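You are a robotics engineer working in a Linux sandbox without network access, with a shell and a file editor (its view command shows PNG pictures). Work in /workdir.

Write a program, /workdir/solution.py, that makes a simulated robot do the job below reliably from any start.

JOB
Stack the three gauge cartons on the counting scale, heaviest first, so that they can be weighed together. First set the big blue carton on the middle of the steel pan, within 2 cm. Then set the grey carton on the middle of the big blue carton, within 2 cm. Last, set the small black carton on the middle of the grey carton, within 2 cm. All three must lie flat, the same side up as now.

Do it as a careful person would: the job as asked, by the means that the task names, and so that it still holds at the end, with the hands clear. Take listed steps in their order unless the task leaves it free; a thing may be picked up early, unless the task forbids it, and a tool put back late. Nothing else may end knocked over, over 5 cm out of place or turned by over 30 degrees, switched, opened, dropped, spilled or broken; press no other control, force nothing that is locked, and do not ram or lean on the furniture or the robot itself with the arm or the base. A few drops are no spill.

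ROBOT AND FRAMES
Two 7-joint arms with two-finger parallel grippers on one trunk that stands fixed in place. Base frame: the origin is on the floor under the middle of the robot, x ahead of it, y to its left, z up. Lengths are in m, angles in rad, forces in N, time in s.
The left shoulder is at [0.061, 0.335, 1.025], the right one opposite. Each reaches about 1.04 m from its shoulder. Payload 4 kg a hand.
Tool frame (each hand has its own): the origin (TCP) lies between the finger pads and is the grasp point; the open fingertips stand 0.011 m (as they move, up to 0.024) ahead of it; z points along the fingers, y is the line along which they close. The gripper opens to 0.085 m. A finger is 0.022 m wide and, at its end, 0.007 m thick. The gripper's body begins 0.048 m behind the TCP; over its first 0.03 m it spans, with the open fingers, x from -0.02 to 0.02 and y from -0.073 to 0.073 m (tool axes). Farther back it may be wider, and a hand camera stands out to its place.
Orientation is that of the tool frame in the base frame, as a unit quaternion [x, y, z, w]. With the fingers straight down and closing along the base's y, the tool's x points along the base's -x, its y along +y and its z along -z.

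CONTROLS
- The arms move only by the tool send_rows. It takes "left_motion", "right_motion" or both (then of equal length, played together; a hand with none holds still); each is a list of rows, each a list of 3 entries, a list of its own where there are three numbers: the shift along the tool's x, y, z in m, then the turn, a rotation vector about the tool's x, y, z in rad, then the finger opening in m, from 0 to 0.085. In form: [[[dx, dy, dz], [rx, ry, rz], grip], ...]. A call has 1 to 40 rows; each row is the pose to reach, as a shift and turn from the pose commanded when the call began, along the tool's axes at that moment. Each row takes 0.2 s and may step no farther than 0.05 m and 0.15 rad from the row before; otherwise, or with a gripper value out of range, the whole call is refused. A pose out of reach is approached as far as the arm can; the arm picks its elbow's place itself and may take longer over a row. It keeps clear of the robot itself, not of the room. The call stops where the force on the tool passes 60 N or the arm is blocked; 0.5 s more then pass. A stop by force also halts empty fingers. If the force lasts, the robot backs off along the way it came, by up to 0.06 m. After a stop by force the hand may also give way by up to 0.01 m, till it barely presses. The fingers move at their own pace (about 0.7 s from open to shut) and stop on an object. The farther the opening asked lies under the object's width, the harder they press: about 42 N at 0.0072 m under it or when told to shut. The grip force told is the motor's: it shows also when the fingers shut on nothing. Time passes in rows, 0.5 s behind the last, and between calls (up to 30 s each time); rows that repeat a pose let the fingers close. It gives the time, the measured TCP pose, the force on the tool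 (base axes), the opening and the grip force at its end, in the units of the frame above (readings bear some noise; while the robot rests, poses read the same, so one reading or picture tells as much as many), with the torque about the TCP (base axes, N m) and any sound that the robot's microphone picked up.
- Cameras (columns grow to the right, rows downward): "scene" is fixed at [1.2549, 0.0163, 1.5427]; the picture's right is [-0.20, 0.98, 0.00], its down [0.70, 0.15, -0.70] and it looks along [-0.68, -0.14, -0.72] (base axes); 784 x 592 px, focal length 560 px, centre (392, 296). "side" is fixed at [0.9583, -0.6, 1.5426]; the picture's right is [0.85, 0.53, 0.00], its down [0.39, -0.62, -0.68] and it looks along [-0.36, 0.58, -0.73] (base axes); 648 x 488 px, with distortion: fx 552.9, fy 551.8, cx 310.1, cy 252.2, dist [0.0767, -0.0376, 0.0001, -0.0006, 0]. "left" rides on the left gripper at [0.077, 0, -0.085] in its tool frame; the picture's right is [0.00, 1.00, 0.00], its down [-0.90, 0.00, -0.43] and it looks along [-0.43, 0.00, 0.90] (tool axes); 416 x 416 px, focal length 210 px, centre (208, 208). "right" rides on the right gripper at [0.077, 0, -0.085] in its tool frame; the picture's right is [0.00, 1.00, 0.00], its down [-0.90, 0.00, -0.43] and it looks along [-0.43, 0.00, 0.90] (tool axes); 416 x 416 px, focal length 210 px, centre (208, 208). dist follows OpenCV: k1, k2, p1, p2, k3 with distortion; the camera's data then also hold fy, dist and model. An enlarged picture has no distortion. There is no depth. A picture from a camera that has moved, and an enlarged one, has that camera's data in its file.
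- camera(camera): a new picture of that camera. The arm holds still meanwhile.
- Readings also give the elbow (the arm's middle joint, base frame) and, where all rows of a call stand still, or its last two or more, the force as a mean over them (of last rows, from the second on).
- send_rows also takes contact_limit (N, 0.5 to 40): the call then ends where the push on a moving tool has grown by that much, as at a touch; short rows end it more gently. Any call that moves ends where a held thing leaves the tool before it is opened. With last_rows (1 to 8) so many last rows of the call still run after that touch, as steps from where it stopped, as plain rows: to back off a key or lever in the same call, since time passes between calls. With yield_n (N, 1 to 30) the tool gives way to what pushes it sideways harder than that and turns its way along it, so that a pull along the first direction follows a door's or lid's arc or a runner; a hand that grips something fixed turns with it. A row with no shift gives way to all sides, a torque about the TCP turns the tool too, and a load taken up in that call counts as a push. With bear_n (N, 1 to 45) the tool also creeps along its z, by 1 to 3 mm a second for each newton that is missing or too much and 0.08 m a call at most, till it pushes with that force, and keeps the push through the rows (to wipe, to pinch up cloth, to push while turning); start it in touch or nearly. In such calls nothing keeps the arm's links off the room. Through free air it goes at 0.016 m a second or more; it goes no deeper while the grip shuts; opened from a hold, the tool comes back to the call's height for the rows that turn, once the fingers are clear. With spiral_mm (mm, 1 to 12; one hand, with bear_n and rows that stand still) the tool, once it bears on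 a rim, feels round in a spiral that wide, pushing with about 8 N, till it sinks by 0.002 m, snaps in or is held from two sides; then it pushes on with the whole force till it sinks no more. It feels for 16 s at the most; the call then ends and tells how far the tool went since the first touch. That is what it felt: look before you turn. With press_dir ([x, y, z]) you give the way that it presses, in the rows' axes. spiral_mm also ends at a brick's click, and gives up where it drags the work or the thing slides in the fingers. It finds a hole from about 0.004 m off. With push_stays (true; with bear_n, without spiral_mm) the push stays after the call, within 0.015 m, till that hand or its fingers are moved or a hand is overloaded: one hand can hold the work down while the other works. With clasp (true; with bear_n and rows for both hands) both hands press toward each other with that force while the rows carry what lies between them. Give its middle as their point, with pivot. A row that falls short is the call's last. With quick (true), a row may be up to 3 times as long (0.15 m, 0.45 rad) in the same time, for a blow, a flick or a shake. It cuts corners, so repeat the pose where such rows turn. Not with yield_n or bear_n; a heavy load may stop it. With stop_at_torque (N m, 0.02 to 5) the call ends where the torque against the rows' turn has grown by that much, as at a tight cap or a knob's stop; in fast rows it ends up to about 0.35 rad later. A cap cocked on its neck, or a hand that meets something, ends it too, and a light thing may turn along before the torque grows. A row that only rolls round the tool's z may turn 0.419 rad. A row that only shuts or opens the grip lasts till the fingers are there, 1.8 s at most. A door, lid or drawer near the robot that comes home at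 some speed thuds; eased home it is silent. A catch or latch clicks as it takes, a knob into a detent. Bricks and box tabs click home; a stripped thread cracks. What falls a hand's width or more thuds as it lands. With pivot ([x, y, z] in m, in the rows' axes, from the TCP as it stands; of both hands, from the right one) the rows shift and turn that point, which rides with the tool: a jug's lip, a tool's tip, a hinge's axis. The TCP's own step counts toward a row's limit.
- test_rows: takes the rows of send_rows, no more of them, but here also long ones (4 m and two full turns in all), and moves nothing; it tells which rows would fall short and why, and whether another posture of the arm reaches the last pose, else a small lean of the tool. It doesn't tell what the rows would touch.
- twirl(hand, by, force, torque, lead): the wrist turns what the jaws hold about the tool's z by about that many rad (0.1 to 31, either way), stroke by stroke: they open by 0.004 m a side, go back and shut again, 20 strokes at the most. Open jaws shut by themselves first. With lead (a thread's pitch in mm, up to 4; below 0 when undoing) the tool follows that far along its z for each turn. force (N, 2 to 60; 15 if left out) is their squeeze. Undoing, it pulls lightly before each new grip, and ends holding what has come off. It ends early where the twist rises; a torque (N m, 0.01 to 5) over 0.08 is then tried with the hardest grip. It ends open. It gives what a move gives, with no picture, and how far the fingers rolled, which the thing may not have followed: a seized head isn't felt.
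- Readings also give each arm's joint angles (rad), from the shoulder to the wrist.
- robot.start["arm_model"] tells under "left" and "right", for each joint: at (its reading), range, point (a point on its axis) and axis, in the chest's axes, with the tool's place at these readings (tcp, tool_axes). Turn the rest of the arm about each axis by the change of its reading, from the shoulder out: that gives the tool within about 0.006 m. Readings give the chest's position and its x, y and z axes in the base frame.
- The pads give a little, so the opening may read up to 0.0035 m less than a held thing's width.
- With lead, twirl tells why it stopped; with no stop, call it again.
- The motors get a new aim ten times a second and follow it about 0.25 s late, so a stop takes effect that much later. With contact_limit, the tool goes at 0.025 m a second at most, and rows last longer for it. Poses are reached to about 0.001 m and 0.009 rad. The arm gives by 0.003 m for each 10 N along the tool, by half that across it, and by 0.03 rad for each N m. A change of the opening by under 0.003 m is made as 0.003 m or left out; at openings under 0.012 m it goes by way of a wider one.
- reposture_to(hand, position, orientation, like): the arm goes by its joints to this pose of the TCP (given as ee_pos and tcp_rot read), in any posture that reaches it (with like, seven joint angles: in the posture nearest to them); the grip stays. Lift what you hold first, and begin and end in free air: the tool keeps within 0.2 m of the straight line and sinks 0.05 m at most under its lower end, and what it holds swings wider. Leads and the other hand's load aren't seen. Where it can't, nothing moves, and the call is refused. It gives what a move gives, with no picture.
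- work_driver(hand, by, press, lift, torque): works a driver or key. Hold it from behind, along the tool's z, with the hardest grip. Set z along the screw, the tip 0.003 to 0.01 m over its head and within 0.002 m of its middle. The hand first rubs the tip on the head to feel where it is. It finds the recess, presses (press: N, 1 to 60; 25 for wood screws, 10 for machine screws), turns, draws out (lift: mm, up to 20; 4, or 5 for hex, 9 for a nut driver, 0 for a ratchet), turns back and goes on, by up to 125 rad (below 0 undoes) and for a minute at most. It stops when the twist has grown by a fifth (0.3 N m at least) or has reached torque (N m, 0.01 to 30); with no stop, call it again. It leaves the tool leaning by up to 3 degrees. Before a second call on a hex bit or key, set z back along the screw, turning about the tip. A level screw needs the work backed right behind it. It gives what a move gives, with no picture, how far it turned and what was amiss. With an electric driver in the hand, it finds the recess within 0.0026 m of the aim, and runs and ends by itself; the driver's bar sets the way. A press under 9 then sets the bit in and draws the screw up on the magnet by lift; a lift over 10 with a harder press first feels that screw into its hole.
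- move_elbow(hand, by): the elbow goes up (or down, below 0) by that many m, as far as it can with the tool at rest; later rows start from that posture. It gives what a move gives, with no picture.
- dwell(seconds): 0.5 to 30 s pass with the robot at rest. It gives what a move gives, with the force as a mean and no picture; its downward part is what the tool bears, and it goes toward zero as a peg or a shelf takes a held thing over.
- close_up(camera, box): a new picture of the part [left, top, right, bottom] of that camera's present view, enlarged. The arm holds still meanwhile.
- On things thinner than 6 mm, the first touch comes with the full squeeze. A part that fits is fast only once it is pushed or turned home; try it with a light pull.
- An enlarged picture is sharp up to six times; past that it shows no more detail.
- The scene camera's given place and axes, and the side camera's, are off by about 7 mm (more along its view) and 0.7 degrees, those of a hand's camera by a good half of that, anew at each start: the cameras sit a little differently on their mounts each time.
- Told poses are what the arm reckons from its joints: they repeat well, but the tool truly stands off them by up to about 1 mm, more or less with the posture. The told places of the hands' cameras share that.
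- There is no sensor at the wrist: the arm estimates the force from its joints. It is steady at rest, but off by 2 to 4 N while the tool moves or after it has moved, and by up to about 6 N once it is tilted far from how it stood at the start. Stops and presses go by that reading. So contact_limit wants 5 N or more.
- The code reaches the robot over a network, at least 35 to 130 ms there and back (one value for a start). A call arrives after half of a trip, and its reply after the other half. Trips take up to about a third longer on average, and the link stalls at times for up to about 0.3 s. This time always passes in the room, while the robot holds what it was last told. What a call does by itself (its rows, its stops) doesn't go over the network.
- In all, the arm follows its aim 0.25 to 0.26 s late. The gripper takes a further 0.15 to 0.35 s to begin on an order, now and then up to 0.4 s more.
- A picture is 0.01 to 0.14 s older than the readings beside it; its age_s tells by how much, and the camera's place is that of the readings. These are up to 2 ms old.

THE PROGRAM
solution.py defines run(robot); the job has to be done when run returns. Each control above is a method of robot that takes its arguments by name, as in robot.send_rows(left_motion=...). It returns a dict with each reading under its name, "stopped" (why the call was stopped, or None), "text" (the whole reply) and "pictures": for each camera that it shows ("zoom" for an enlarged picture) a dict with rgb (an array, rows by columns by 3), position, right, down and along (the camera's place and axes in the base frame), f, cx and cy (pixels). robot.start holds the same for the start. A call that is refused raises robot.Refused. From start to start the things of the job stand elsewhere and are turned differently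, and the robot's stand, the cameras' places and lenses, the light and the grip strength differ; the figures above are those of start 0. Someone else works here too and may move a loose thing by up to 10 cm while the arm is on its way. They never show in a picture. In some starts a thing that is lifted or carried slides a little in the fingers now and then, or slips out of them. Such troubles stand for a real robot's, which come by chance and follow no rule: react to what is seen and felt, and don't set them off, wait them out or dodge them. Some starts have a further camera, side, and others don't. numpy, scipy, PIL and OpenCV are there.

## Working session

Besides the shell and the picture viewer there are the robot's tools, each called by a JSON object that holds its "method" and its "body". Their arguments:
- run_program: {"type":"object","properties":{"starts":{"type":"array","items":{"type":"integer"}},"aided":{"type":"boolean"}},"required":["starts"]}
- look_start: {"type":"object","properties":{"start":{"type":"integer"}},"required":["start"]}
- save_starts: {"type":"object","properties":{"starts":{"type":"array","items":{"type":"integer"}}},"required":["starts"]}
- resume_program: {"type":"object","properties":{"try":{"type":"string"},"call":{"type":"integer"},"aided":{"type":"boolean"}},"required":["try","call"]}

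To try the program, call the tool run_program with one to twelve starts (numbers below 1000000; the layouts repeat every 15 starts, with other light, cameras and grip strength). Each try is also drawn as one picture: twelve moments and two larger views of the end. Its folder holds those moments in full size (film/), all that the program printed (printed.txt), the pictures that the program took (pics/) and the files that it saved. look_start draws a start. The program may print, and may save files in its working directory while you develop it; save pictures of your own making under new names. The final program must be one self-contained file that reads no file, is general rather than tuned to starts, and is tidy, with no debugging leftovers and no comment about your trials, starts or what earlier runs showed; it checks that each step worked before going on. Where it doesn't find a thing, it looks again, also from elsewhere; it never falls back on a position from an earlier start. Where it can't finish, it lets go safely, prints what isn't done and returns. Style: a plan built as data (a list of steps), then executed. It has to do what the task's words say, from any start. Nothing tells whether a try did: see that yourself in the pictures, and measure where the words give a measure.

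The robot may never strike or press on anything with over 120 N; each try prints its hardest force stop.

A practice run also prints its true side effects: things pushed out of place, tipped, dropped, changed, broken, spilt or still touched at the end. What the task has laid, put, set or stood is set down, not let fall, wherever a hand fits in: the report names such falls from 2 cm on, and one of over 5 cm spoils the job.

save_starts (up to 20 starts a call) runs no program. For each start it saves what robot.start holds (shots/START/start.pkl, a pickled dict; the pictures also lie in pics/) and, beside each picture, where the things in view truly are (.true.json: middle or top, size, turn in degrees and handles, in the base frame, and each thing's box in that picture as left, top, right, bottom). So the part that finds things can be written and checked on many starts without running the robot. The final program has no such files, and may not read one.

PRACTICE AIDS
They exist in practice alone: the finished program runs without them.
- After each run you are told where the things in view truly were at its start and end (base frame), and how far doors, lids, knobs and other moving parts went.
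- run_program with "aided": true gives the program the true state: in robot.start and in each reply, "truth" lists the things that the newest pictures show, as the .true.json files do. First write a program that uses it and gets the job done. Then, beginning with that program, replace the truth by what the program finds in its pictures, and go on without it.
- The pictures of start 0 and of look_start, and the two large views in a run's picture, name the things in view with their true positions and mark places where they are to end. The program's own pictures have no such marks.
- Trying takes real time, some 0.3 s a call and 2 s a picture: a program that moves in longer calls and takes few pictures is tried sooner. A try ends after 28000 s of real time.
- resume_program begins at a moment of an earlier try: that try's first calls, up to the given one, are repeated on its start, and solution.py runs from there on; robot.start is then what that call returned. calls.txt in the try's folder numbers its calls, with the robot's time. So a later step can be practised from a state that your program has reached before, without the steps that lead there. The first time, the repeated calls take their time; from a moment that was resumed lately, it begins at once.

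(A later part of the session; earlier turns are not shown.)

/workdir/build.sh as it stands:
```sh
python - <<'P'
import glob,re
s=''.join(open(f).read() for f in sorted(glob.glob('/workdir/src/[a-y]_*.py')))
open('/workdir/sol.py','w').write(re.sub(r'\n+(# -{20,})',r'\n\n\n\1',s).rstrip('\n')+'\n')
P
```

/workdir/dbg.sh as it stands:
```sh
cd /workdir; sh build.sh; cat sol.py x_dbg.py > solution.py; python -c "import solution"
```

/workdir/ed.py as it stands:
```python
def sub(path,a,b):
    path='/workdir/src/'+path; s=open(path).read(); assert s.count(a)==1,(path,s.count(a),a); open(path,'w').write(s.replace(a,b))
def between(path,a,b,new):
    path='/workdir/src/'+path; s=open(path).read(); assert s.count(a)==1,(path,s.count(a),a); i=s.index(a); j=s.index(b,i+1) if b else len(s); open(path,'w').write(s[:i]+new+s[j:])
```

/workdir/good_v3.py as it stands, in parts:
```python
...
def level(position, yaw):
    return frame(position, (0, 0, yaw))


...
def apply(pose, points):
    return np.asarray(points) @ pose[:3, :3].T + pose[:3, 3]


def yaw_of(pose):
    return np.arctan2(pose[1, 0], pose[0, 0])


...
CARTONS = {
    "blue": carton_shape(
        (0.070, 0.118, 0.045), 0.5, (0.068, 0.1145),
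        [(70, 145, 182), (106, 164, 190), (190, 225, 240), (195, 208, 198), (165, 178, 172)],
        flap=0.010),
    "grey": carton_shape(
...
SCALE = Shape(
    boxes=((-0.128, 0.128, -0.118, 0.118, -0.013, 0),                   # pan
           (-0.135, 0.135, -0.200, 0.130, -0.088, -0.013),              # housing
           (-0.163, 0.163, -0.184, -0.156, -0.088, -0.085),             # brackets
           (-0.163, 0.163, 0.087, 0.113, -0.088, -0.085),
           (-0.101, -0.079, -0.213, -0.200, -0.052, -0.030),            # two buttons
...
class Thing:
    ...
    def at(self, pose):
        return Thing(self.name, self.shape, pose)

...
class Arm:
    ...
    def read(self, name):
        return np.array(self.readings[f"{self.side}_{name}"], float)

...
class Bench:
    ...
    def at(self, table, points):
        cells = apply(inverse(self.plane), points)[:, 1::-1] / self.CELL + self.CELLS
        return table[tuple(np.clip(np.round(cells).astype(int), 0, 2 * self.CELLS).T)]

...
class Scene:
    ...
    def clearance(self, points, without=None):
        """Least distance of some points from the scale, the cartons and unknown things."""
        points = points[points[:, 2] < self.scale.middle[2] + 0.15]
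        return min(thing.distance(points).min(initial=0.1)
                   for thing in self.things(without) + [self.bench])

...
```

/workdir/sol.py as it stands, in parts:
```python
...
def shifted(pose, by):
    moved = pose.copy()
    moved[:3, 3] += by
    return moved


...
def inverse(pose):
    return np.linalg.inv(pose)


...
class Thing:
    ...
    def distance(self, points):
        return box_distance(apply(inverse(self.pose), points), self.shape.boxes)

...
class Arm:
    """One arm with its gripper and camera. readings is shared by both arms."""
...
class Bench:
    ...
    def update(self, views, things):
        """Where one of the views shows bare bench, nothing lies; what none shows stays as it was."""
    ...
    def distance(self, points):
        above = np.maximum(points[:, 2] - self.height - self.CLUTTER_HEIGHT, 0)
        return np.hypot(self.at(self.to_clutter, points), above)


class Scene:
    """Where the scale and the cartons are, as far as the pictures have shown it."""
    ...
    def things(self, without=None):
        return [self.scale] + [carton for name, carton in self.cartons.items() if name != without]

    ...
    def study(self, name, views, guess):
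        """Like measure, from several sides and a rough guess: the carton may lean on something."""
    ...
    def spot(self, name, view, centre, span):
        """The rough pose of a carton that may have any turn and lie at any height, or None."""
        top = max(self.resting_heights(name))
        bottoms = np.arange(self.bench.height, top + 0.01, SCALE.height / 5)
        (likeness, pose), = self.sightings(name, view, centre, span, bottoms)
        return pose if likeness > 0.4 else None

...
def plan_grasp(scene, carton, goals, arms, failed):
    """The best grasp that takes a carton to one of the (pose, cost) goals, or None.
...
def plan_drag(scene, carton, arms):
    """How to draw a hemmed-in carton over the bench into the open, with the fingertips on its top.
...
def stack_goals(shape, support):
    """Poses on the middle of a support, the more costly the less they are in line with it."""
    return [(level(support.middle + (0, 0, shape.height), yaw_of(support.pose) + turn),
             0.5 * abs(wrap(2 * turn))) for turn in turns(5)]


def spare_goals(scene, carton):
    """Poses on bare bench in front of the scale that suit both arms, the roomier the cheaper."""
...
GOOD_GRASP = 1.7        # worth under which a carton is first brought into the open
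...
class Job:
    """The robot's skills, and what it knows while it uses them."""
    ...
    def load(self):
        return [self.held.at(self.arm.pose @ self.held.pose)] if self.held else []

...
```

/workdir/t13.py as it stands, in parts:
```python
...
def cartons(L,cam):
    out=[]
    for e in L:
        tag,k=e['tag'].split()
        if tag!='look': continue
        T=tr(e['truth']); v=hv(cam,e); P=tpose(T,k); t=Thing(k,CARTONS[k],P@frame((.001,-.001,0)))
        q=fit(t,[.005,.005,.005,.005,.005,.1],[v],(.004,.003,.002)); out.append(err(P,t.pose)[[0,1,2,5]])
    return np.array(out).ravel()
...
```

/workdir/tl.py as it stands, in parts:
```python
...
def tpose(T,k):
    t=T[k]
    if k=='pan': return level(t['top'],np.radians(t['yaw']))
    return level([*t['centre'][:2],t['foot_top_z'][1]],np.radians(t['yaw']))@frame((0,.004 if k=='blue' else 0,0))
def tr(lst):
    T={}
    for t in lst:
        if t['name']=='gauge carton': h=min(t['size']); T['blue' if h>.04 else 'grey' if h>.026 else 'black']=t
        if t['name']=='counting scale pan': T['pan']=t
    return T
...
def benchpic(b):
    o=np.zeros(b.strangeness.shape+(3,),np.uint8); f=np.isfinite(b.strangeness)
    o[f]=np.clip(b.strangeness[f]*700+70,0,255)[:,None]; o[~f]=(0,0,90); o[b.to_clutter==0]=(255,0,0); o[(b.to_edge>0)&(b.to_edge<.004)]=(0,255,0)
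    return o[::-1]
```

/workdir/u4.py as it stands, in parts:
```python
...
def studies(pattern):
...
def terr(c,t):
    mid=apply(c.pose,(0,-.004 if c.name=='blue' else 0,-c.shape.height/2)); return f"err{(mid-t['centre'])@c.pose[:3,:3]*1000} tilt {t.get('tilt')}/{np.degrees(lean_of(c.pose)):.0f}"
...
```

{"method": "run_program", "body": {"starts": [1,3,5,7,9,13], "aided": true}}

```text
start 1: the program ran to its end; ended at 447 s after 226 calls; force stops 0; side effects: none; picture: runs/031_start1/film.png
truly, at the start (base frame, m): gauge carton middle [0.374, -0.367, 0.822], turned -90.0 degrees; counting scale pan top [0.67, -0.53, 0.888], turned -90.0 degrees; gauge carton middle [0.376, -0.44, 0.817], turned -90.0 degrees; gauge carton middle [0.566, -0.719, 0.809], turned -90.0 degrees; counting scale tare button middle [0.463, -0.44, 0.847], slid to -0.0 (shut 0.0, open 0.003); counting scale one piece button middle [0.463, -0.51, 0.847], slid to -0.0 (shut 0.0, open 0.003); counting scale power switch middle [0.455, -0.61, 0.845], turned to 0.0 degrees (shut 0.0, open 70.0)
truly, at the end (base frame, m): gauge carton middle [0.664, -0.53, 0.909], turned -89.0 degrees; gauge carton middle [0.67, -0.531, 0.949], turned -88.0 degrees; gauge carton middle [0.669, -0.531, 0.975], turned -88.0 degrees; counting scale tare button middle [0.463, -0.44, 0.847], slid to -0.0 (shut 0.0, open 0.003); counting scale one piece button middle [0.463, -0.51, 0.847], slid to -0.0 (shut 0.0, open 0.003); counting scale power switch middle [0.455, -0.61, 0.845], turned to 0.0 degrees (shut 0.0, open 70.0)
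truly, parts that move: counting scale tare button slides from 0 (shut) to 3 (open) mm: -0 at the start, -0 to -0 on the way, -0 at the end; counting scale one piece button slides from 0 (shut) to 3 (open) mm: -0 at the start, -0 to -0 on the way, -0 at the end; counting scale power switch turns from 0 (shut) to 70 (open) degrees: 0 at the start, 0 to 0 on the way, 0 at the end; scale pan slides from -2 (shut) to 6 (open) mm: -0 at the start, -0 to 1.7 on the way, 1.2 at the end; first sorting bench top drawer slides from 0 (shut) to 380 (open) mm: 0 at the start, 0 to 0 on the way, 0 at the end; sorter power switch turns from 0 (shut) to 70 (open) degrees: 0 at the start, 0 to 0 on the way, 0 at the end; first sorting bench middle drawer slides from 0 (shut) to 380 (open) mm: 0 at the start, 0 to 0 on the way, 0 at the end
SCEN {'blue': 'on black side', 'grey': 'on black', 'black': 'ledge'}
LEANED blue on black side 18
set the blue carton on the pan: injected
set the grey carton on the blue one: the arm cannot carry the grey carton with this grasp
set the grey carton on the blue one: the arm cannot carry the grey carton with this grasp
set the black carton on the grey one: the right arm did not arrive (stopped in row 6 (right hand): the held thing left the tool; the commanded pose is now the measured one)

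start 3: the program ran to its end; ended at 390 s after 254 calls; force stops 0; side effects: none; picture: runs/031_start3/film.png
truly, at the start (base frame, m): gauge carton middle [0.514, 0.102, 0.824], turned -45.0 degrees; counting scale pan top [0.813, 0.134, 0.888], turned -45.0 degrees; gauge carton middle [0.508, -0.054, 0.817], turned -45.0 degrees; gauge carton middle [0.677, -0.083, 0.809], turned -45.0 degrees; counting scale tare button middle [0.603, 0.052, 0.847], slid to -0.0 (shut 0.0, open 0.003); counting scale one piece button middle [0.653, 0.002, 0.847], slid to -0.0 (shut 0.0, open 0.003); counting scale power switch middle [0.718, -0.074, 0.845], turned to 0.0 degrees (shut 0.0, open 70.0); large hex nut middle [0.744, -0.216, 0.812], turned -70.0 degrees
truly, at the end (base frame, m): gauge carton middle [0.81, 0.13, 0.909], turned -45.0 degrees; counting scale pan top [0.813, 0.134, 0.887], turned -45.0 degrees; gauge carton middle [0.814, 0.133, 0.949], turned -44.0 degrees; gauge carton middle [0.812, 0.132, 0.975], turned -60.0 degrees
truly, parts that move: counting scale tare button slides from 0 (shut) to 3 (open) mm: -0 at the start, -0 to -0 on the way, -0 at the end; counting scale one piece button slides from 0 (shut) to 3 (open) mm: -0 at the start, -0 to -0 on the way, -0 at the end; counting scale power switch turns from 0 (shut) to 70 (open) degrees: 0 at the start, 0 to 0 on the way, 0 at the end; scale pan slides from -2 (shut) to 6 (open) mm: -0 at the start, -0 to 1.6 on the way, 1.2 at the end; first sorting bench top drawer slides from 0 (shut) to 380 (open) mm: 0 at the start, 0 to 0 on the way, 0 at the end
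SCEN {'blue': 'ledge', 'grey': 'on black', 'black': 'button'}
LEANED blue ledge 11
set the blue carton on the pan: injected
LEANED grey on black 12
set the grey carton on the blue one: injected
set the black carton on the grey one: the right arm did not arrive (stopped in row 4 (right hand): the held thing left the tool; the commanded pose is now the measured one)
LEANED black button 43
set the black carton on the grey one: injected

start 5: the program ran to its end; ended at 405 s after 251 calls; force stops 0; side effects: none; picture: runs/031_start5/film.png
truly, at the start (base frame, m): gauge carton middle [0.664, 0.115, 0.824], turned -45.0 degrees; counting scale pan top [0.884, 0.064, 0.888], turned -45.0 degrees; gauge carton middle [0.661, -0.159, 0.817], turned -45.0 degrees; gauge carton middle [0.782, -0.195, 0.809], turned -45.0 degrees; counting scale tare button middle [0.674, -0.019, 0.847], slid to -0.0 (shut 0.0, open 0.003); counting scale one piece button middle [0.723, -0.068, 0.847], slid to -0.0 (shut 0.0, open 0.003)
truly, at the end (base frame, m): gauge carton middle [0.88, 0.064, 0.909], turned -84.0 degrees; counting scale pan top [0.884, 0.064, 0.887], turned -45.0 degrees; gauge carton middle [0.881, 0.064, 0.949], turned -80.0 degrees; gauge carton middle [0.88, 0.065, 0.975], turned -80.0 degrees
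truly, parts that move: counting scale tare button slides from 0 (shut) to 3 (open) mm: -0 at the start, -0 to -0 on the way, -0 at the end; counting scale one piece button slides from 0 (shut) to 3 (open) mm: -0 at the start, -0 to -0 on the way, -0 at the end; counting scale power switch turns from 0 (shut) to 70 (open) degrees: 0 at the start, 0 to 0 on the way, 0 at the end; scale pan slides from -2 (shut) to 6 (open) mm: -0 at the start, -0 to 1.5 on the way, 1.2 at the end; first sorting bench top drawer slides from 0 (shut) to 380 (open) mm: 0 at the start, 0 to 0 on the way, 0 at the end; first sorting bench middle drawer slides from 0 (shut) to 380 (open) mm: 0 at the start, 0 to 0 on the way, 0 at the end
SCEN {'blue': 'ledge side', 'grey': 'button', 'black': 'ledge side'}
LEANED blue ledge side 13
set the blue carton on the pan: injected
LEANED grey button 30
set the grey carton on the blue one: injected
LEANED black ledge side 19
set the black carton on the grey one: injected

start 7: the program ran to its end; ended at 274 s after 146 calls; force stops 0; side effects: none; picture: runs/031_start7/film.png
truly, at the start (base frame, m): gauge carton middle [0.619, 0.049, 0.822], turned -45.0 degrees; counting scale pan top [0.919, 0.099, 0.888], turned -45.0 degrees; gauge carton middle [0.66, -0.071, 0.817], turned -45.0 degrees; gauge carton middle [0.791, -0.238, 0.809], turned -45.0 degrees
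truly, at the end (base frame, m): gauge carton middle [0.749, -0.199, 0.832], turned -43.0 degrees; counting scale pan top [0.919, 0.099, 0.888], turned -45.0 degrees; gauge carton middle [0.66, -0.071, 0.817], turned -45.0 degrees; gauge carton middle [0.791, -0.238, 0.809], turned -45.0 degrees
truly, parts that move: counting scale tare button slides from 0 (shut) to 3 (open) mm: -0 at the start, -0 to -0 on the way, -0 at the end; counting scale one piece button slides from 0 (shut) to 3 (open) mm: -0 at the start, -0 to -0 on the way, -0 at the end; counting scale power switch turns from 0 (shut) to 70 (open) degrees: 0 at the start, 0 to 0 on the way, 0 at the end; scale pan slides from -2 (shut) to 6 (open) mm: -0 at the start, -0 to -0 on the way, -0 at the end; first sorting bench top drawer slides from 0 (shut) to 380 (open) mm: 0 at the start, 0 to 0 on the way, 0 at the end
SCEN {'blue': 'on black side', 'grey': 'ledge', 'black': 'ledge'}
LEANED blue on black side 18
set the blue carton on the pan: injected
set the blue carton on the pan: the fingers have no room at the blue carton
set the blue carton on the pan: the fingers have no room at the blue carton
set the blue carton on the pan: the fingers have no room at the blue carton
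set the blue carton on the pan: the fingers have no room at the blue carton
set the blue carton on the pan: the fingers have no room at the blue carton
set the blue carton on the pan: the fingers have no room at the blue carton
set the blue carton on the pan: the fingers have no room at the blue carton
set the blue carton on the pan: the fingers have no room at the blue carton
set the blue carton on the pan: the fingers have no room at the blue carton
not done: set the blue carton on the pan
not done: set the grey carton on the blue one
not done: set the black carton on the grey one

start 9: the program ran to its end; ended at 375 s after 234 calls; force stops 0; side effects: none; picture: runs/031_start9/film.png
truly, at the start (base frame, m): gauge carton middle [0.518, 0.023, 0.822], turned -45.0 degrees; counting scale pan top [0.848, 0.099, 0.888], turned -45.0 degrees; gauge carton middle [0.699, -0.169, 0.817], turned -45.0 degrees; gauge carton middle [0.744, -0.216, 0.809], turned -45.0 degrees; counting scale tare button middle [0.639, 0.017, 0.847], slid to -0.0 (shut 0.0, open 0.003); counting scale one piece button middle [0.688, -0.033, 0.847], slid to -0.0 (shut 0.0, open 0.003); counting scale power switch middle [0.753, -0.109, 0.845], turned to 0.0 degrees (shut 0.0, open 70.0)
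truly, at the end (base frame, m): gauge carton middle [0.842, 0.095, 0.909], turned -59.0 degrees; counting scale pan top [0.848, 0.099, 0.887], turned -45.0 degrees; gauge carton middle [0.844, 0.098, 0.949], turned -59.0 degrees; gauge carton middle [0.842, 0.097, 0.975], turned -60.0 degrees
truly, parts that move: counting scale tare button slides from 0 (shut) to 3 (open) mm: -0 at the start, -0 to -0 on the way, -0 at the end; counting scale one piece button slides from 0 (shut) to 3 (open) mm: -0 at the start, -0 to -0 on the way, -0 at the end; counting scale power switch turns from 0 (shut) to 70 (open) degrees: 0 at the start, 0 to 0 on the way, 0 at the end; scale pan slides from -2 (shut) to 6 (open) mm: -0 at the start, -0 to 2.3 on the way, 1.2 at the end; first sorting bench top drawer slides from 0 (shut) to 380 (open) mm: 0 at the start, 0 to 0 on the way, 0 at the end
SCEN {'blue': 'ledge side', 'grey': 'on black side', 'black': 'ledge'}
LEANED blue ledge side 13
set the blue carton on the pan: injected
LEANED grey on black side 25
set the grey carton on the blue one: injected
LEANED black ledge 11
set the black carton on the grey one: injected

start 13: the program ran to its end; ended at 374 s after 234 calls; force stops 0; side effects: none; picture: runs/031_start13/film.png
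truly, at the start (base frame, m): gauge carton middle [0.544, 0.01, 0.822], turned -45.0 degrees; counting scale pan top [0.849, 0.099, 0.888], turned -45.0 degrees; gauge carton middle [0.644, -0.073, 0.817], turned -45.0 degrees; gauge carton middle [0.682, -0.228, 0.809], turned -45.0 degrees; counting scale one piece button middle [0.688, -0.033, 0.847], slid to -0.0 (shut 0.0, open 0.003); counting scale power switch middle [0.753, -0.11, 0.845], turned to 0.0 degrees (shut 0.0, open 70.0); counting scale tare button middle [0.639, 0.016, 0.847], slid to -0.0 (shut 0.0, open 0.003); large hex nut middle [0.781, -0.253, 0.812], turned -70.0 degrees; large hex nut middle [0.818, -0.287, 0.812], turned -62.0 degrees; large hex nut middle [0.829, -0.202, 0.812], turned -63.0 degrees
truly, at the end (base frame, m): gauge carton middle [0.845, 0.096, 0.909], turned -59.0 degrees; counting scale pan top [0.849, 0.099, 0.887], turned -45.0 degrees; gauge carton middle [0.848, 0.096, 0.949], turned -59.0 degrees; gauge carton middle [0.847, 0.097, 0.975], turned -70.0 degrees
truly, parts that move: counting scale one piece button slides from 0 (shut) to 3 (open) mm: -0 at the start, -0 to -0 on the way, -0 at the end; counting scale power switch turns from 0 (shut) to 70 (open) degrees: 0 at the start, 0 to 0 on the way, 0 at the end; counting scale tare button slides from 0 (shut) to 3 (open) mm: -0 at the start, -0 to -0 on the way, -0 at the end; scale pan slides from -2 (shut) to 6 (open) mm: -0 at the start, -0 to 1.7 on the way, 1.2 at the end; first sorting bench top drawer slides from 0 (shut) to 380 (open) mm: 0 at the start, 0 to 0 on the way, 0 at the end; first sorting bench middle drawer slides from 0 (shut) to 380 (open) mm: 0 at the start, 0 to 0 on the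 way, 0 at the end
SCEN {'blue': 'ledge side', 'grey': 'housing', 'black': 'ledge side'}
LEANED blue ledge side 13
set the blue carton on the pan: injected
LEANED grey housing 40
set the grey carton on the blue one: injected
LEANED black ledge side 19
set the black carton on the grey one: injected
```

```bash
cd /workdir && cp good_v3.py solution.py && for s in 1 3 5 7 9 13; do echo "== $s"; grep -E "study|PICK|!|DRAG" runs/031_start$s/dbg.txt | cut -c1-120 | sed -e 's/cpu[0-9]*//g' -e 's/  */ /g' -e 's/goal\[.*//g' -e 's/ out\[0. 0. 0.\]//g' -e 's/study \([a-z]*\) \[[^]]*\]/S \1/g' | uniq | head -16 | tr '\n' '|'; echo; done
```

```text
== 1
PICK blue right tilt12 [ 0. -1.4 9.3] w2.14 open0.085 | !put_down: injected| S blue yaw-91 err[ 0.2 0.4 -0.1] tilt 18/21|PICK blue right tilt40 [ 0. -1.7 -5.4] w3.09 open0.085 |PICK grey right tilt-24 [ 0. 3.3 -1.3] w3.02 open0.065 | !pick: the arm cannot carry the grey carton with this grasp| S grey yaw-90 err[ 0.6 -0.1 -0.9] tilt 0/0|PICK grey right tilt-12 [ 0. 1.7 -2.1] w2.97 open0.065 | !pick: the arm cannot carry the grey carton with this grasp| S grey yaw-90 err[ 0.4 0. -0.9] tilt 0/0|PICK grey right tilt12 [ 0. -1.7 -2.1] w2.97 open0.065 |DRAG black right [-15.3 -25.8 0. ] |PICK black right tilt40 [ 0. -7. 8.4] w2.69 open0.064 | !move: the right arm did not arrive (stopped in row 6 (right hand): the held thing left the tool; the commanded pose i| !pick: the right arm did not arrive (stopped in row 6 (right hand): the held thing left the tool; the commanded pose i| S black yaw-91 err[ 0.2 0.7 -0.7] tilt 0/0|
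== 3
PICK blue right tilt40 [ 0. -1.7 -5.4] w3.09 open0.085 | !put_down: injected| S blue yaw-44 err[-0.8 0.6 -1.3] tilt 15/14|PICK blue right tilt52 [ 0. -2.5 -1.3] w2.84 open0.085 |PICK grey right tilt40 [ 0. -4.7 -1.8] w3.09 open0.065 | !put_down: injected| S grey yaw-46 err[-0.6 0.6 -2. ] tilt 12/14|PICK grey right tilt44 [ 0. -4.7 -2.2] w3.08 open0.065 |PICK black right tilt36 [ 0. -6.7 8.7] w2.68 open0.064 out[-17.6 17.8 0. ] | !move: the right arm did not arrive (stopped in row 4 (right hand): the held thing left the tool; the commanded pose i| !put_down: the right arm did not arrive (stopped in row 4 (right hand): the held thing left the tool; the commanded po| S black yaw-45 err[-0.2 -0.5 -0.4] tilt 0/0|PICK black right tilt36 [ 0. -6.7 8.7] w2.68 open0.064 | !put_down: injected| S black yaw-42 err[-0.3 -1.1 -2.4] tilt 42/44|PICK black left tilt36 [ 0. -6.7 8.7] w2.12 open0.064 |
== 5
DRAG blue right [-71.3 -54.9 0. ] | S blue yaw-46 err[2.6 2.6 0.9] tilt 0/0|PICK blue right tilt40 [ 0. -13.7 -5.4] w2.67 open0.085 | !put_down: injected| S blue yaw-135 err[-1.2 1.1 0.7] tilt 19/22|PICK blue left tilt48 [ 0. -1.1 -5.9] w2.10 open0.085 |PICK grey right tilt40 [ 0. -4.7 -1.8] w2.84 open0.065 | !put_down: injected| S grey yaw-45 err[ 1.4 2.2 -1.4] tilt 29/33|PICK grey right tilt48 [ 0. -4.6 -2.7] w2.89 open0.065 |PICK black right tilt24 [ 0. -4.4 14.9] w2.18 open0.064 out[-17.4 -17.9 0. ] | !put_down: injected| S black yaw-134 err[-1.6 0.6 0. ] tilt 27/22|PICK black right tilt52 [ 0. -8.2 12.8] w1.33 open0.055 |
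== 7
PICK blue right tilt40 [ 0. -1.7 -5.4] w3.09 open0.085 | !put_down: injected| S blue yaw-45 err[ 0.8 2.4 -1.4] tilt 18/14| S blue yaw-44 err[ 0.6 2.3 -0.3] tilt 18/14| S blue yaw-44 err[0.5 1.4 0.4] tilt 18/13| S blue yaw-44 err[0.7 1. 0.7] tilt 18/14| S blue yaw-44 err[0.6 1. 0.7] tilt 18/14| S blue yaw-44 err[0.7 1.3 0.2] tilt 18/14| S blue yaw-43 err[0.3 1.1 0.3] tilt 18/13| S blue yaw-44 err[ 0.4 1.3 -0. ] tilt 18/14| S blue yaw-44 err[0.7 1.1 0.4] tilt 18/14|
== 9
PICK blue right tilt40 [ 0. -1.7 -5.4] w3.09 open0.085 | !put_down: injected| S blue yaw-134 err[ 0.3 -0.3 -1.3] tilt 19/21|PICK blue left tilt44 [ 0. -1.5 -5.6] w2.57 open0.085 |PICK grey right tilt40 [ 0. -6.3 14.2] w2.20 open0.065 | !put_down: injected| S grey yaw-46 err[ 3.6 0.5 -2.4] tilt 25/34|PICK grey right tilt44 [ 0. -6.2 2.8] w2.88 open0.065 |PICK black right tilt40 [ 0. -19. 8.4] w2.27 open0.064 | !put_down: injected| S black yaw-46 err[ 0.2 -0.3 -2.2] tilt 15/12|PICK black right tilt60 [ 0. -6.9 5.2] w2.59 open0.064 |
== 13
PICK blue right tilt40 [ 0. -1.7 -5.4] w3.09 open0.085 | !put_down: injected| S blue yaw-135 err[-0. -0.3 1. ] tilt 19/22|PICK blue left tilt44 [ 0. -1.5 -5.6] w2.55 open0.085 |PICK grey right tilt40 [ 0. -4.7 -1.8] w2.84 open0.065 out[-12. 0.1 0. ] | !put_down: injected| S grey yaw-42 err[-1. 1.3 -0.8] tilt 38/42|PICK grey right tilt44 [ 0. -4.7 -2.2] w3.08 open0.065 |PICK black right tilt24 [ 0. -4.4 14.9] w2.18 open0.064 | !put_down: injected| S black yaw-135 err[-0.2 -0.8 1. ] tilt 27/22|PICK black left tilt40 [ 0. -6.4 14.4] w0.94 open0.055 |
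```

View /workdir/runs/031_start7/film.png

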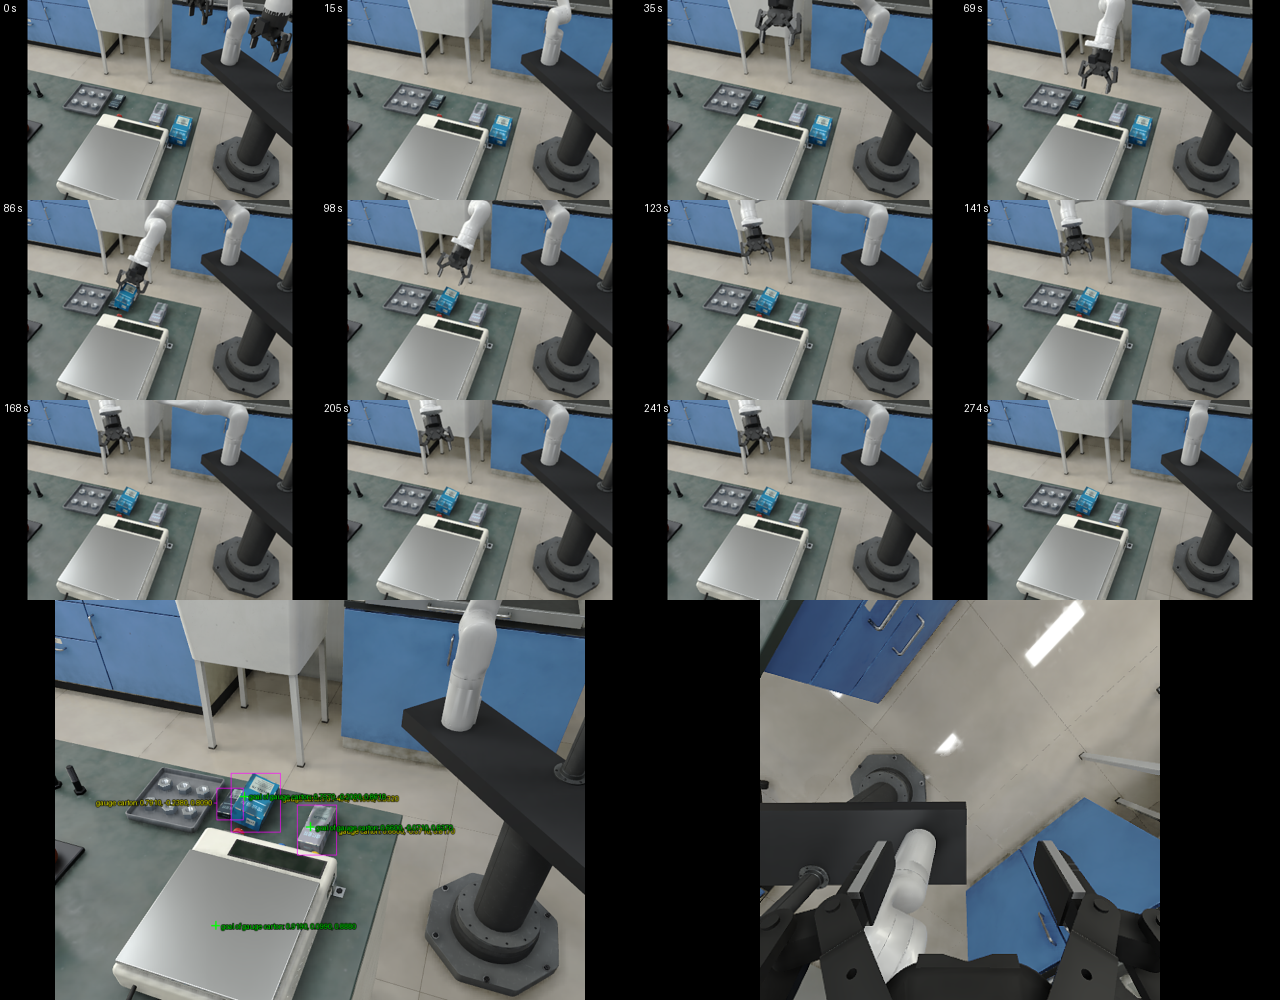

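```bash
cd /workdir && grep -v "pic#" runs/031_start7/dbg.txt | cut -c1-170 | sed -n 4,45p; cat > u6.py <<'P'
from u4 import *
import sol
from PIL import Image
d='runs/031_start7'
c,sc0=next(studies(d)); k='blue'
start=pickle.load(open('shots/7/start.pkl','rb')); arms=[Arm(None,h,start) for h in('left','right')]
sc=Scene(sc0.scale); sc.cartons=sc0.cartons; sc.bench.strangeness=pickle.load(open(d+'/bench.pkl','rb')).astype(float); sc.bench.update([],sc.things())
g=sc.spot(k,c['views'][0],np.array(c['T'][k]['centre']),.14); r=sc.study(k,c['views'],g); sc.cartons[k]=r; print(terr(r,c['T'][k]))
Image.fromarray(benchpic(sc.bench)).resize((802,802),0).save('/tmp/b.png')
o=sol.plan_way_out
def pw(*a): x=o(*a); print('way out',x); return x
sol.plan_way_out=pw
A=[(a,0) for a in arms]
for nm,G in(('direct',stack_goals(r.shape,sc.scale)),('aside',spare_goals(sc,r))):
    x=plan_grasp(sc,r,G,A,[]); print(nm,len(G),x and (x.arm.side,x.worth))
for t in sc.things(k)+[sc.bench]: print(getattr(t,'name','bench'),t.distance(r.skin).min()*1000)
pickle.dump((sc,r,start),open('u6.pkl','wb'))
P
python u6.py
```

```text
  reposture True [ 0.3  0.6 -0.8  0.9  0.9  1.2 -0.8]
  measure blue [626.2  51.1 846.1] yaw-47 err[3.4 2.7 1.6] tilt 0/0
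  measure grey [662.5 -69.5 835.1] yaw-45 err[0.7 2.9 1.1] tilt 0/0
  measure black [ 792.2 -235.7  819.1] yaw-45 err[-0.8  2.5  1.1] tilt 0/0
  inspect True [919.5  98.3 889.1] [-1.5 -4.1 -2.1 -2.2 -6.3  2.6]
FIND blue cpu32
  measure blue [623.   50.7 846.1] yaw-46 err[1.6 0.  1.6] tilt 0/0
  measure grey [660.9 -69.8 835.1] yaw-45 err[-0.2  1.5  1.1] tilt 0/0
PICK blue right tilt40 [ 0.  -1.7 -5.4] w3.09 open0.085 out[0. 0. 0.] goal[ 748.6 -192.3  854.6] cpu33
  measure blue [624.2  52.3 846.1] yaw-45 err[1.4 2.  1.6] tilt 0/0
    send r t78 [623.3  50.7 840.9] w 0.0851 g 0.0 f [0.6, -0.3, -1.6] 
  feel_down False 0.2
  measure blue [623.9  52.2 845.9] yaw-47 err[1.  1.7 1.4] tilt 0/0
    send r t80 [623.4  50.7 841.3] w 0.0692 g 27.5 f [0.2, 0.0, -1.3] 
    send r t81 [622.7  50.8 874.7] w 0.0692 g 22.3 f [0.4, -0.8, -5.6] 
    send r t82 [622.7  50.8 875. ] w 0.0692 g 22.2 f [0.5, -0.6, -5.6] 
PUT_DOWN [ 748.6 -192.3  854.6] cpu33
    send r t86 [ 749.6 -194.3  874.8] w 0.0692 g 22.1 f [1.0, 1.3, -5.3] 
  check_hold blue err[1.4 1.6 0.7] tilt 17/17 slide[ 2.   0.2 -0.1 -1.2  0.8 -0.1]
    send r t88 [ 747.7 -194.4  868.7] w 0.0692 g 22.4 f [1.2, 0.9, -5.4] 
    send r t92 [ 748.3 -193.2  849.7] w 0.0692 g 22.0 f [0.6, 0.6, -4.0] stopped in row 18 (right hand): the force on the tool changed by as much as was asked; the
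    send r t94 [ 747.4 -192.7  849.6] w 0.0692 g 21.5 f [0.4, 0.5, -3.4] stopped in row 4 (right hand): the force on the tool changed by as much as was asked; the 
  feel_down True 11.8
  !put_down: injected
RECOVER  cpu34
FIND blue cpu34
  measure blue [ 751.4 -189.5  846.1] yaw-40 err[-4.2  4.9 -8.4] tilt 18/0
  study blue [ 750.4 -191.4  852.7] yaw-45 err[ 0.8  2.4 -1.4] tilt 18/14
  measure grey [662.3 -71.4 835.1] yaw-45 err[2.  1.3 1.1] tilt 0/0
  measure black [ 791.4 -237.5  819.1] yaw-44 err[-0.1  0.6  1.1] tilt 0/0
RECOVER  cpu41
FIND blue cpu41
  measure blue [ 748.6 -193.1  852.6] yaw-43 err[ 0.8 -0.1 -1.4] tilt 18/14
  study blue [ 749.9 -191.3  853.8] yaw-44 err[ 0.6  2.3 -0.3] tilt 18/14
  measure grey [662.  -71.3 835.1] yaw-44 err[1.6 1.2 1.1] tilt 0/0
  measure black [ 790.7 -236.7  819.1] yaw-42 err[-1.1  0.7  1.1] tilt 0/0
RECOVER  cpu48
FIND blue cpu48
  measure blue [ 749.6 -191.6  853.8] yaw-43 err[ 0.6  1.9 -0.2] tilt 18/14
  study blue [ 748.6 -192.6  854.6] yaw-44 err[0.5 1.4 0.4] tilt 18/13
  measure grey [662.2 -71.4 835.1] yaw-44 err[1.8 1.2 1.1] tilt 0/0
  measure black [ 790.7 -236.7  819.1] yaw-43 err[-1.1  0.7  1.1] tilt 0/0
err[ 1.3 -0.1 -0.9] tilt 18/15
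direct 72 None
aside 0 None
scale 40.83651565642546
grey 89.26679639190341
black -0.8656685013260779
bench 61.25
```

```bash
cd /workdir && python - <<'P'
from ed import *
between('e_plan.py','def spare_goals(',None,'''def spare_goals(scene, carton):
    """Poses on bare bench in front of the scale, the roomier the cheaper.

    They are turned to suit both arms or, where room is short, in line with the scale.
    """
    goals, bench = [], scene.bench
    for is_roomy in (True, False):
        for x, y in itertools.product(np.arange(-0.3, 0.31, 0.025), np.arange(-0.45, -0.24, 0.02)):
            place = apply(scene.scale.pose, (x, y, carton.shape.height - SCALE.height))
            pose = level(place, np.arctan2(-place[0], place[1]) if is_roomy
                         else yaw_of(scene.scale.pose))
            skin = carton.at(pose).skin
            if bench.at(bench.to_edge, skin).min() > (0.008 if is_roomy else 0):
                room = scene.clearance(skin, carton.name)
                if room > (0.015 if is_roomy else 0.006):
                    cost = 30 * (0.045 - min(room, 0.045)) + abs(place[1])
                    goals += [(pose @ level((0, 0, 0), turn), cost) for turn in (0, np.pi)]
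        if goals:
            break
    cheapest = min((cost for _, cost in goals), default=0)
    return [(pose, cost - cheapest) for pose, cost in goals]
''')
P
sh build.sh; python u6.py; cat > u7.py <<'P'
from u1 import *
import good_v3 as G
seen=set()
for d in sorted(glob.glob('runs/01[4-7]_*')+glob.glob('runs/03*'),reverse=True):
    n=int(d.split('start')[1])%15
    if n in seen or not os.path.exists(d+'/bench.pkl'): continue
    txt=open(d+'/dbg.txt').read(); m=re.search(r'inspect True \[(.*?)\] \[(.*?)\]',txt); L=pickle.load(open(d+'/log.pkl','rb'))
    if not L[0].get('truth'): continue
    T={}
    for e in L[:11]: T.update(tr(e['truth'] or []))
    seen.add(n); sc=Scene(Thing('scale',SCALE,level(np.array(m.group(1).split(),float)/1000,np.radians(T['pan']['yaw']))))
    sc.cartons={k:Thing(k,CARTONS[k],tpose(T,k)) for k in CARTONS if k in T}
    sc.bench.strangeness=pickle.load(open(d+'/bench.pkl','rb')).astype(float); sc.bench.update([],[sc.scale]); out=[]
    for k in list(sc.cartons):
        c=sc.cartons[k]; out.append((k,len(G.spare_goals(sc,c))//2,len(spare_goals(sc,c))//2)); del sc.cartons[k]
    print(n,out)
P
python u7.py
```

```text
err[ 1.3 -0.1 -0.9] tilt 18/15
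direct 72 None
way out [0. 0. 0.]
aside 36 ('right', np.float64(3.093532925199433))
scale 40.83651565642546
grey 89.26679639190341
black -0.8656685013260779
bench 61.25
9 [('blue', 12, 12), ('grey', 31, 31), ('black', 67, 67)]
7 [('blue', 0, 18), ('grey', 31, 31), ('black', 63, 63)]
5 [('blue', 3, 3), ('grey', 32, 32), ('black', 74, 74)]
3 [('blue', 0, 11), ('grey', 22, 22), ('black', 56, 56)]
13 [('blue', 0, 14), ('grey', 28, 28), ('black', 58, 58)]
1 [('blue', 17, 17), ('grey', 54, 54), ('black', 68, 68)]
8 [('blue', 2, 2), ('grey', 26, 26), ('black', 65, 65)]
6 [('blue', 3, 3), ('grey', 24, 24), ('black', 71, 71)]
4 [('blue', 7, 7), ('grey', 32, 32), ('black', 59, 59)]
2 [('blue', 4, 4), ('grey', 43, 43), ('black', 73, 73)]
10 [('blue', 1, 1), ('grey', 19, 19), ('black', 59, 59)]
0 [('blue', 2, 2), ('grey', 43, 43), ('black', 75, 75)]
14 [('blue', 7, 7), ('grey', 39, 39), ('black', 78, 78)]
11 [('blue', 3, 3), ('grey', 43, 43), ('black', 77, 77)]
12 [('blue', 6, 6), ('grey', 42, 42), ('black', 76, 76)]
```

```bash
cd /workdir && python - <<'P'
from ed import *
between('e_plan.py','def spare_goals(',None,'''def spare_goals(scene, carton):
    """Poses on bare bench in front of the scale, the roomier the cheaper.

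    Those turned to suit both arms come before those squeezed in, in line with the scale.
    """
    goals, bench = [], scene.bench
    for x, y in itertools.product(np.arange(-0.3, 0.31, 0.025), np.arange(-0.45, -0.24, 0.02)):
        place = apply(scene.scale.pose, (x, y, carton.shape.height - SCALE.height))
        for yaw, footing, gap, surcharge in ((np.arctan2(-place[0], place[1]), 0.008, 0.015, 0),
                                             (yaw_of(scene.scale.pose), 0, 0.006, 1.2)):
            skin = carton.at(level(place, yaw)).skin
            if bench.at(bench.to_edge, skin).min() > footing:
                room = scene.clearance(skin, carton.name)
                if room > gap:
                    cost = 30 * (0.045 - min(room, 0.045)) + abs(place[1]) + surcharge
                    goals += [(level(place, yaw + turn), cost) for turn in (0, np.pi)]
    cheapest = min((cost for _, cost in goals), default=0)
    return [(pose, cost - cheapest) for pose, cost in goals]
''')
P
sh build.sh; python u6.py; time python u7.py; grep -n "LEANED\|injected" runs/031_start7/printed.txt; grep -n "t94\|t92" runs/031_start7/dbg.txt | head -3; sed -n 45,60p runs/031_start7/calls.txt
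```

```text
err[ 1.3 -0.1 -0.9] tilt 18/15
direct 72 None
way out [0. 0. 0.]
aside 36 ('right', np.float64(3.093532925199433))
scale 40.83651565642546
grey 89.26679639190341
black -0.8656685013260779
bench 61.25
9 [('blue', 12, 38), ('grey', 31, 82), ('black', 67, 165)]
7 [('blue', 0, 18), ('grey', 31, 82), ('black', 63, 155)]
5 [('blue', 3, 20), ('grey', 32, 91), ('black', 74, 180)]
3 [('blue', 0, 11), ('grey', 22, 67), ('black', 56, 142)]
13 [('blue', 0, 14), ('grey', 28, 75), ('black', 58, 143)]
1 [('blue', 17, 43), ('grey', 54, 129), ('black', 68, 174)]
8 [('blue', 2, 23), ('grey', 26, 71), ('black', 65, 151)]
6 [('blue', 3, 24), ('grey', 24, 79), ('black', 71, 170)]
4 [('blue', 7, 30), ('grey', 32, 82), ('black', 59, 146)]
2 [('blue', 4, 26), ('grey', 43, 104), ('black', 73, 170)]
10 [('blue', 1, 9), ('grey', 19, 64), ('black', 59, 145)]
0 [('blue', 2, 24), ('grey', 43, 99), ('black', 75, 173)]
14 [('blue', 7, 30), ('grey', 39, 98), ('black', 78, 184)]
11 [('blue', 3, 37), ('grey', 43, 97), ('black', 77, 170)]
12 [('blue', 6, 28), ('grey', 42, 100), ('black', 76, 182)]
2:LEANED blue on black side 18
3:set the blue carton on the pan: injected
39:    send r t92 [ 748.3 -193.2  849.7] w 0.0692 g 22.0 f [0.6, 0.6, -4.0] stopped in row 18 (right hand): the force on the tool changed by as much as was asked; the
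40:    send r t94 [ 747.4 -192.7  849.6] w 0.0692 g 21.5 f [0.4, 0.5, -3.4] stopped in row 4 (right hand): the force on the tool changed by as much as was asked; the 
45 82.2 s send_rows
46 82.3 s test_rows
47 86.2 s send_rows
48 86.3 s camera
49 88.1 s send_rows
50 92.3 s send_rows
51 93.8 s send_rows
52 95.0 s send_rows
53 96.4 s send_rows
54 97.8 s send_rows
55 97.9 s test_rows
56 99.7 s send_rows
57 100.1 s camera
58 100.3 s test_rows
59 102.5 s send_rows
60 102.7 s camera
real	0m9.118s
user	0m9.130s
sys	0m0.152s
```

```bash
cd /workdir && cat > u8.py <<'P'
from u1 import *
start=pickle.load(open('shots/7/start.pkl','rb')); A=[(Arm(None,h,start),0) for h in('left','right')]
rng=np.random.default_rng(int(sys.argv[1]))
def scenes():
  seen=set()
  for d in sorted(glob.glob('runs/01[4-7]_*')+glob.glob('runs/03*'),reverse=True):
    n=int(d.split('start')[1])%15
    if n in seen or not os.path.exists(d+'/bench.pkl'): continue
    txt=open(d+'/dbg.txt').read(); m=re.search(r'inspect True \[(.*?)\] \[(.*?)\]',txt); L=pickle.load(open(d+'/log.pkl','rb'))
    if not L[0].get('truth'): continue
    T={}
    for e in L[:11]: T.update(tr(e['truth'] or []))
    seen.add(n); sc=Scene(Thing('scale',SCALE,level(np.array(m.group(1).split(),float)/1000,np.radians(T['pan']['yaw']))))
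    sc.cartons={k:Thing(k,CARTONS[k],tpose(T,k)) for k in CARTONS if k in T}
    sc.bench.strangeness=pickle.load(open(d+'/bench.pkl','rb')).astype(float); sc.bench.update([],[sc.scale]); yield n,sc
def solve(sc,c,base):
    "the planner's chain of moves, as in Job.take"
    eased=False; chain=''
    for _ in range(5):
        direct=plan_grasp(sc,c,stack_goals(c.shape,base),A,[])
        if not direct or (direct.worth<GOOD_GRASP and not eased):
            eased=True; aside=plan_grasp(sc,c,spare_goals(sc,c),A,[]); good=aside and aside.worth>GOOD_GRASP
            drag=not good and plan_drag(sc,c,[a for a,_ in A])
            if drag: c=c.at(shifted(c.pose,drag[2])); chain+='d'; continue
            if good or (aside and not direct): c=c.at(aside.goal); chain+='a'; continue
        if not direct: return chain+'FAIL',None
        return chain,direct
    return chain+'LOOP',None
for n,sc in scenes():
    base=sc.scale; out=[]
    for k in CARTONS:
        c=sc.cartons[k]; chain,g0=solve(sc,c,base); res=[f'{chain}{g0.worth:.1f}' if g0 else chain]
        while len(res)<6:
            a=rng.uniform(0,6.3); P=shifted(c.pose,rng.uniform(.03,.12)*np.array([np.cos(a),np.sin(a),0]))@level((0,0,0),rng.normal(0,.4)); m=c.at(P)
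            if sc.clearance(m.skin,k)<.002 or sc.bench.at(sc.bench.to_edge,[m.middle])[0]<.025: continue
            chain,g=solve(sc,m,base); res.append(f'{chain}{g.worth:.1f}' if g else chain+str(apply(inverse(sc.scale.pose),m.middle)[:2]*1000)+str(round(np.degrees(yaw_of(P)-yaw_of(sc.scale.pose)))))
        out.append(k[:3]+' '+' '.join(res)); base=sc.cartons[k]=c.at(g0.goal)
    print(n,' | '.join(out),flush=True)
P
(timeout 560 python u8.py 1 > /tmp/u8a.txt 2>&1 &); timeout 560 python u8.py 2 > /tmp/u8b.txt 2>&1; sleep 5; cat /tmp/u8a.txt /tmp/u8b.txt
```

```text
9 blu 2.8 2.8 2.8 2.8 2.8 2.8 | gre 2.4 3.1 3.1 3.1 2.7 3.1 | bla 2.0 2.6 2.7 2.7 2.7 2.7
7 blu 2.0 2.0 2.0 a2.0 2.0 1.9 | gre 2.6 3.1 2.0 3.1 3.1 2.7 | bla a2.7 2.1 2.3 2.3 2.3 d2.3
5 blu a2.4 a2.4 d2.4 d2.0 a2.4 d2.4 | gre 2.9 2.9 2.9 2.9 2.9 2.9 | bla 2.6 2.6 2.6 2.6 2.6 d2.6
3 blu 3.1 3.1 3.1 3.1 3.1 3.1 | gre 3.1 3.1 3.1 3.1 3.1 3.1 | bla 2.7 2.5 d2.7 2.7 2.7 2.7
13 blu 2.8 2.8 2.8 2.8 2.8 2.8 | gre 3.1 3.1 3.1 3.1 3.1 3.1 | bla 2.7 2.7 2.7 2.7 2.7 2.7
1 blu 2.3 3.0 3.0 3.0 2.6 2.9 | gre 3.0 3.0 3.0 3.1 2.9 3.0 | bla d2.7 2.7 2.7 2.7 2.7 2.7
8 blu 3.1 2.1 3.1 2.6 2.6 3.1 | gre 3.1 2.7 3.1 3.1 3.1 3.1 | bla 2.7 2.7 2.7 1.8 2.7 2.7
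6 blu 2.8 2.8 2.5 2.8 2.8 2.8 | gre 3.1 3.1 3.1 3.1 3.1 3.1 | bla 2.7 2.4 2.7 2.7 2.7 2.7
4 blu 2.4 2.4 2.4 2.1 2.4 2.2 | gre 3.0 3.0 3.0 3.0 3.0 3.0 | bla 2.6 2.6 2.6 2.6 2.6 2.6
2 blu 3.1 3.1 3.1 3.1 3.1 3.1 | gre 3.1 3.1 3.1 3.1 3.1 3.1 | bla 1.9 2.7 2.7 2.7 2.7 2.4
10 blu 3.0 3.0 3.0 3.0 3.0 3.0 | gre 3.1 3.1 3.1 2.8 3.1 3.1 | bla 2.6 2.6 2.7 2.7 2.6 2.3
0 blu 3.1 3.1 3.1 3.1 3.1 3.1 | gre 3.1 3.1 3.1 3.1 3.1 3.1 | bla 2.7 2.7 2.7 2.7 2.7 2.7
14 blu a2.4 2.0 2.2 2.4 2.4 a2.4 | gre 3.0 3.0 3.0 3.0 3.0 3.1 | bla 2.6 2.6 2.6 2.6 2.6 d2.6
11 blu 3.1 3.1 2.8 3.1 3.1 3.1 | gre 3.1 3.1 3.1 3.1 3.1 3.1 | bla 1.9 2.7 2.7 2.7 1.9 d2.7
12 blu 3.1 3.1 3.1 3.1 3.1 2.7 | gre 3.1 3.1 3.1 3.1 3.1 3.1 | bla 2.7 2.7 2.7 2.7 2.7 2.7
9 blu 2.8 2.8 2.8 2.8 2.8 2.8 | gre 2.4 3.1 3.1 3.1 3.1 3.1 | bla 2.0 2.7 2.7 2.7 2.7 2.7
7 blu 2.0 2.0 2.0 2.0 2.0 2.0 | gre 2.6 3.1 2.8 3.1 3.1 2.3 | bla a2.7 2.3 2.3 2.3 d2.3 1.8
5 blu a2.4 2.1 d2.0 d2.4 2.0 2.4 | gre 2.9 2.9 2.9 2.9 2.9 2.9 | bla 2.6 2.6 2.7 2.6 2.7 2.6
3 blu 3.1 3.1 3.1 3.1 3.1 3.1 | gre 3.1 3.1 3.1 3.1 3.1 3.1 | bla 2.7 2.7 2.7 2.7 2.3 2.7
13 blu 2.8 2.5 2.8 2.8 2.5 2.8 | gre 3.1 3.1 3.1 3.1 3.1 3.1 | bla 2.7 2.7 2.7 2.7 2.7 2.7
1 blu 2.3 2.3 2.9 2.5 3.0 3.0 | gre 3.0 3.0 3.1 3.0 3.0 3.0 | bla d2.7 2.2 2.7 1.7 2.7 2.7
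8 blu 3.1 3.1 3.1 3.1 2.1 3.1 | gre 3.1 3.1 2.4 3.1 3.1 3.1 | bla 2.7 2.7 2.7 2.7 2.7 d2.7
6 blu 2.8 2.8 2.8 2.8 2.5 2.8 | gre 3.1 3.1 3.1 3.1 3.1 3.1 | bla 2.7 2.7 2.7 2.7 2.7 d2.7
4 blu 2.4 2.4 2.4 2.4 2.1 2.2 | gre 3.0 3.1 3.1 3.1 3.0 3.0 | bla 2.6 2.6 2.6 2.6 2.6 2.7
2 blu 3.1 3.1 3.1 3.1 2.5 3.1 | gre 3.1 3.1 3.1 3.1 2.5 3.1 | bla 1.9 2.7 2.7 2.2 2.7 d2.7
10 blu 3.0 3.0 3.0 2.6 3.0 2.4 | gre 3.1 3.1 3.1 3.1 3.1 3.1 | bla 2.6 2.6 2.6 d2.6 2.7 2.6
0 blu 3.1 3.1 3.1 3.1 3.1 3.1 | gre 3.1 3.1 3.1 3.1 3.1 3.1 | bla 2.7 2.7 2.7 2.7 2.7 2.7
14 blu a2.4 2.3 a2.4 2.1 2.0 2.0 | gre 3.0 3.0 3.0 3.0 3.1 3.0 | bla 2.6 2.6 2.6 2.6 2.6 2.6
11 blu 3.1 3.1 3.1 3.1 3.1 2.2 | gre 3.1 3.1 3.1 3.1 3.1 3.1 | bla 1.9 d2.7 2.7 2.7 2.7 1.9
12 blu 3.1 3.1 3.0 3.1 2.5 2.5 | gre 3.1 3.1 3.1 3.1 3.1 3.1 | bla 2.7 2.7 2.7 2.7 d2.7 2.7
```

```bash
cd /workdir && sh dbg.sh && cat x_lean.py >> solution.py && python -c "import solution"
```

```text
(no output)
```

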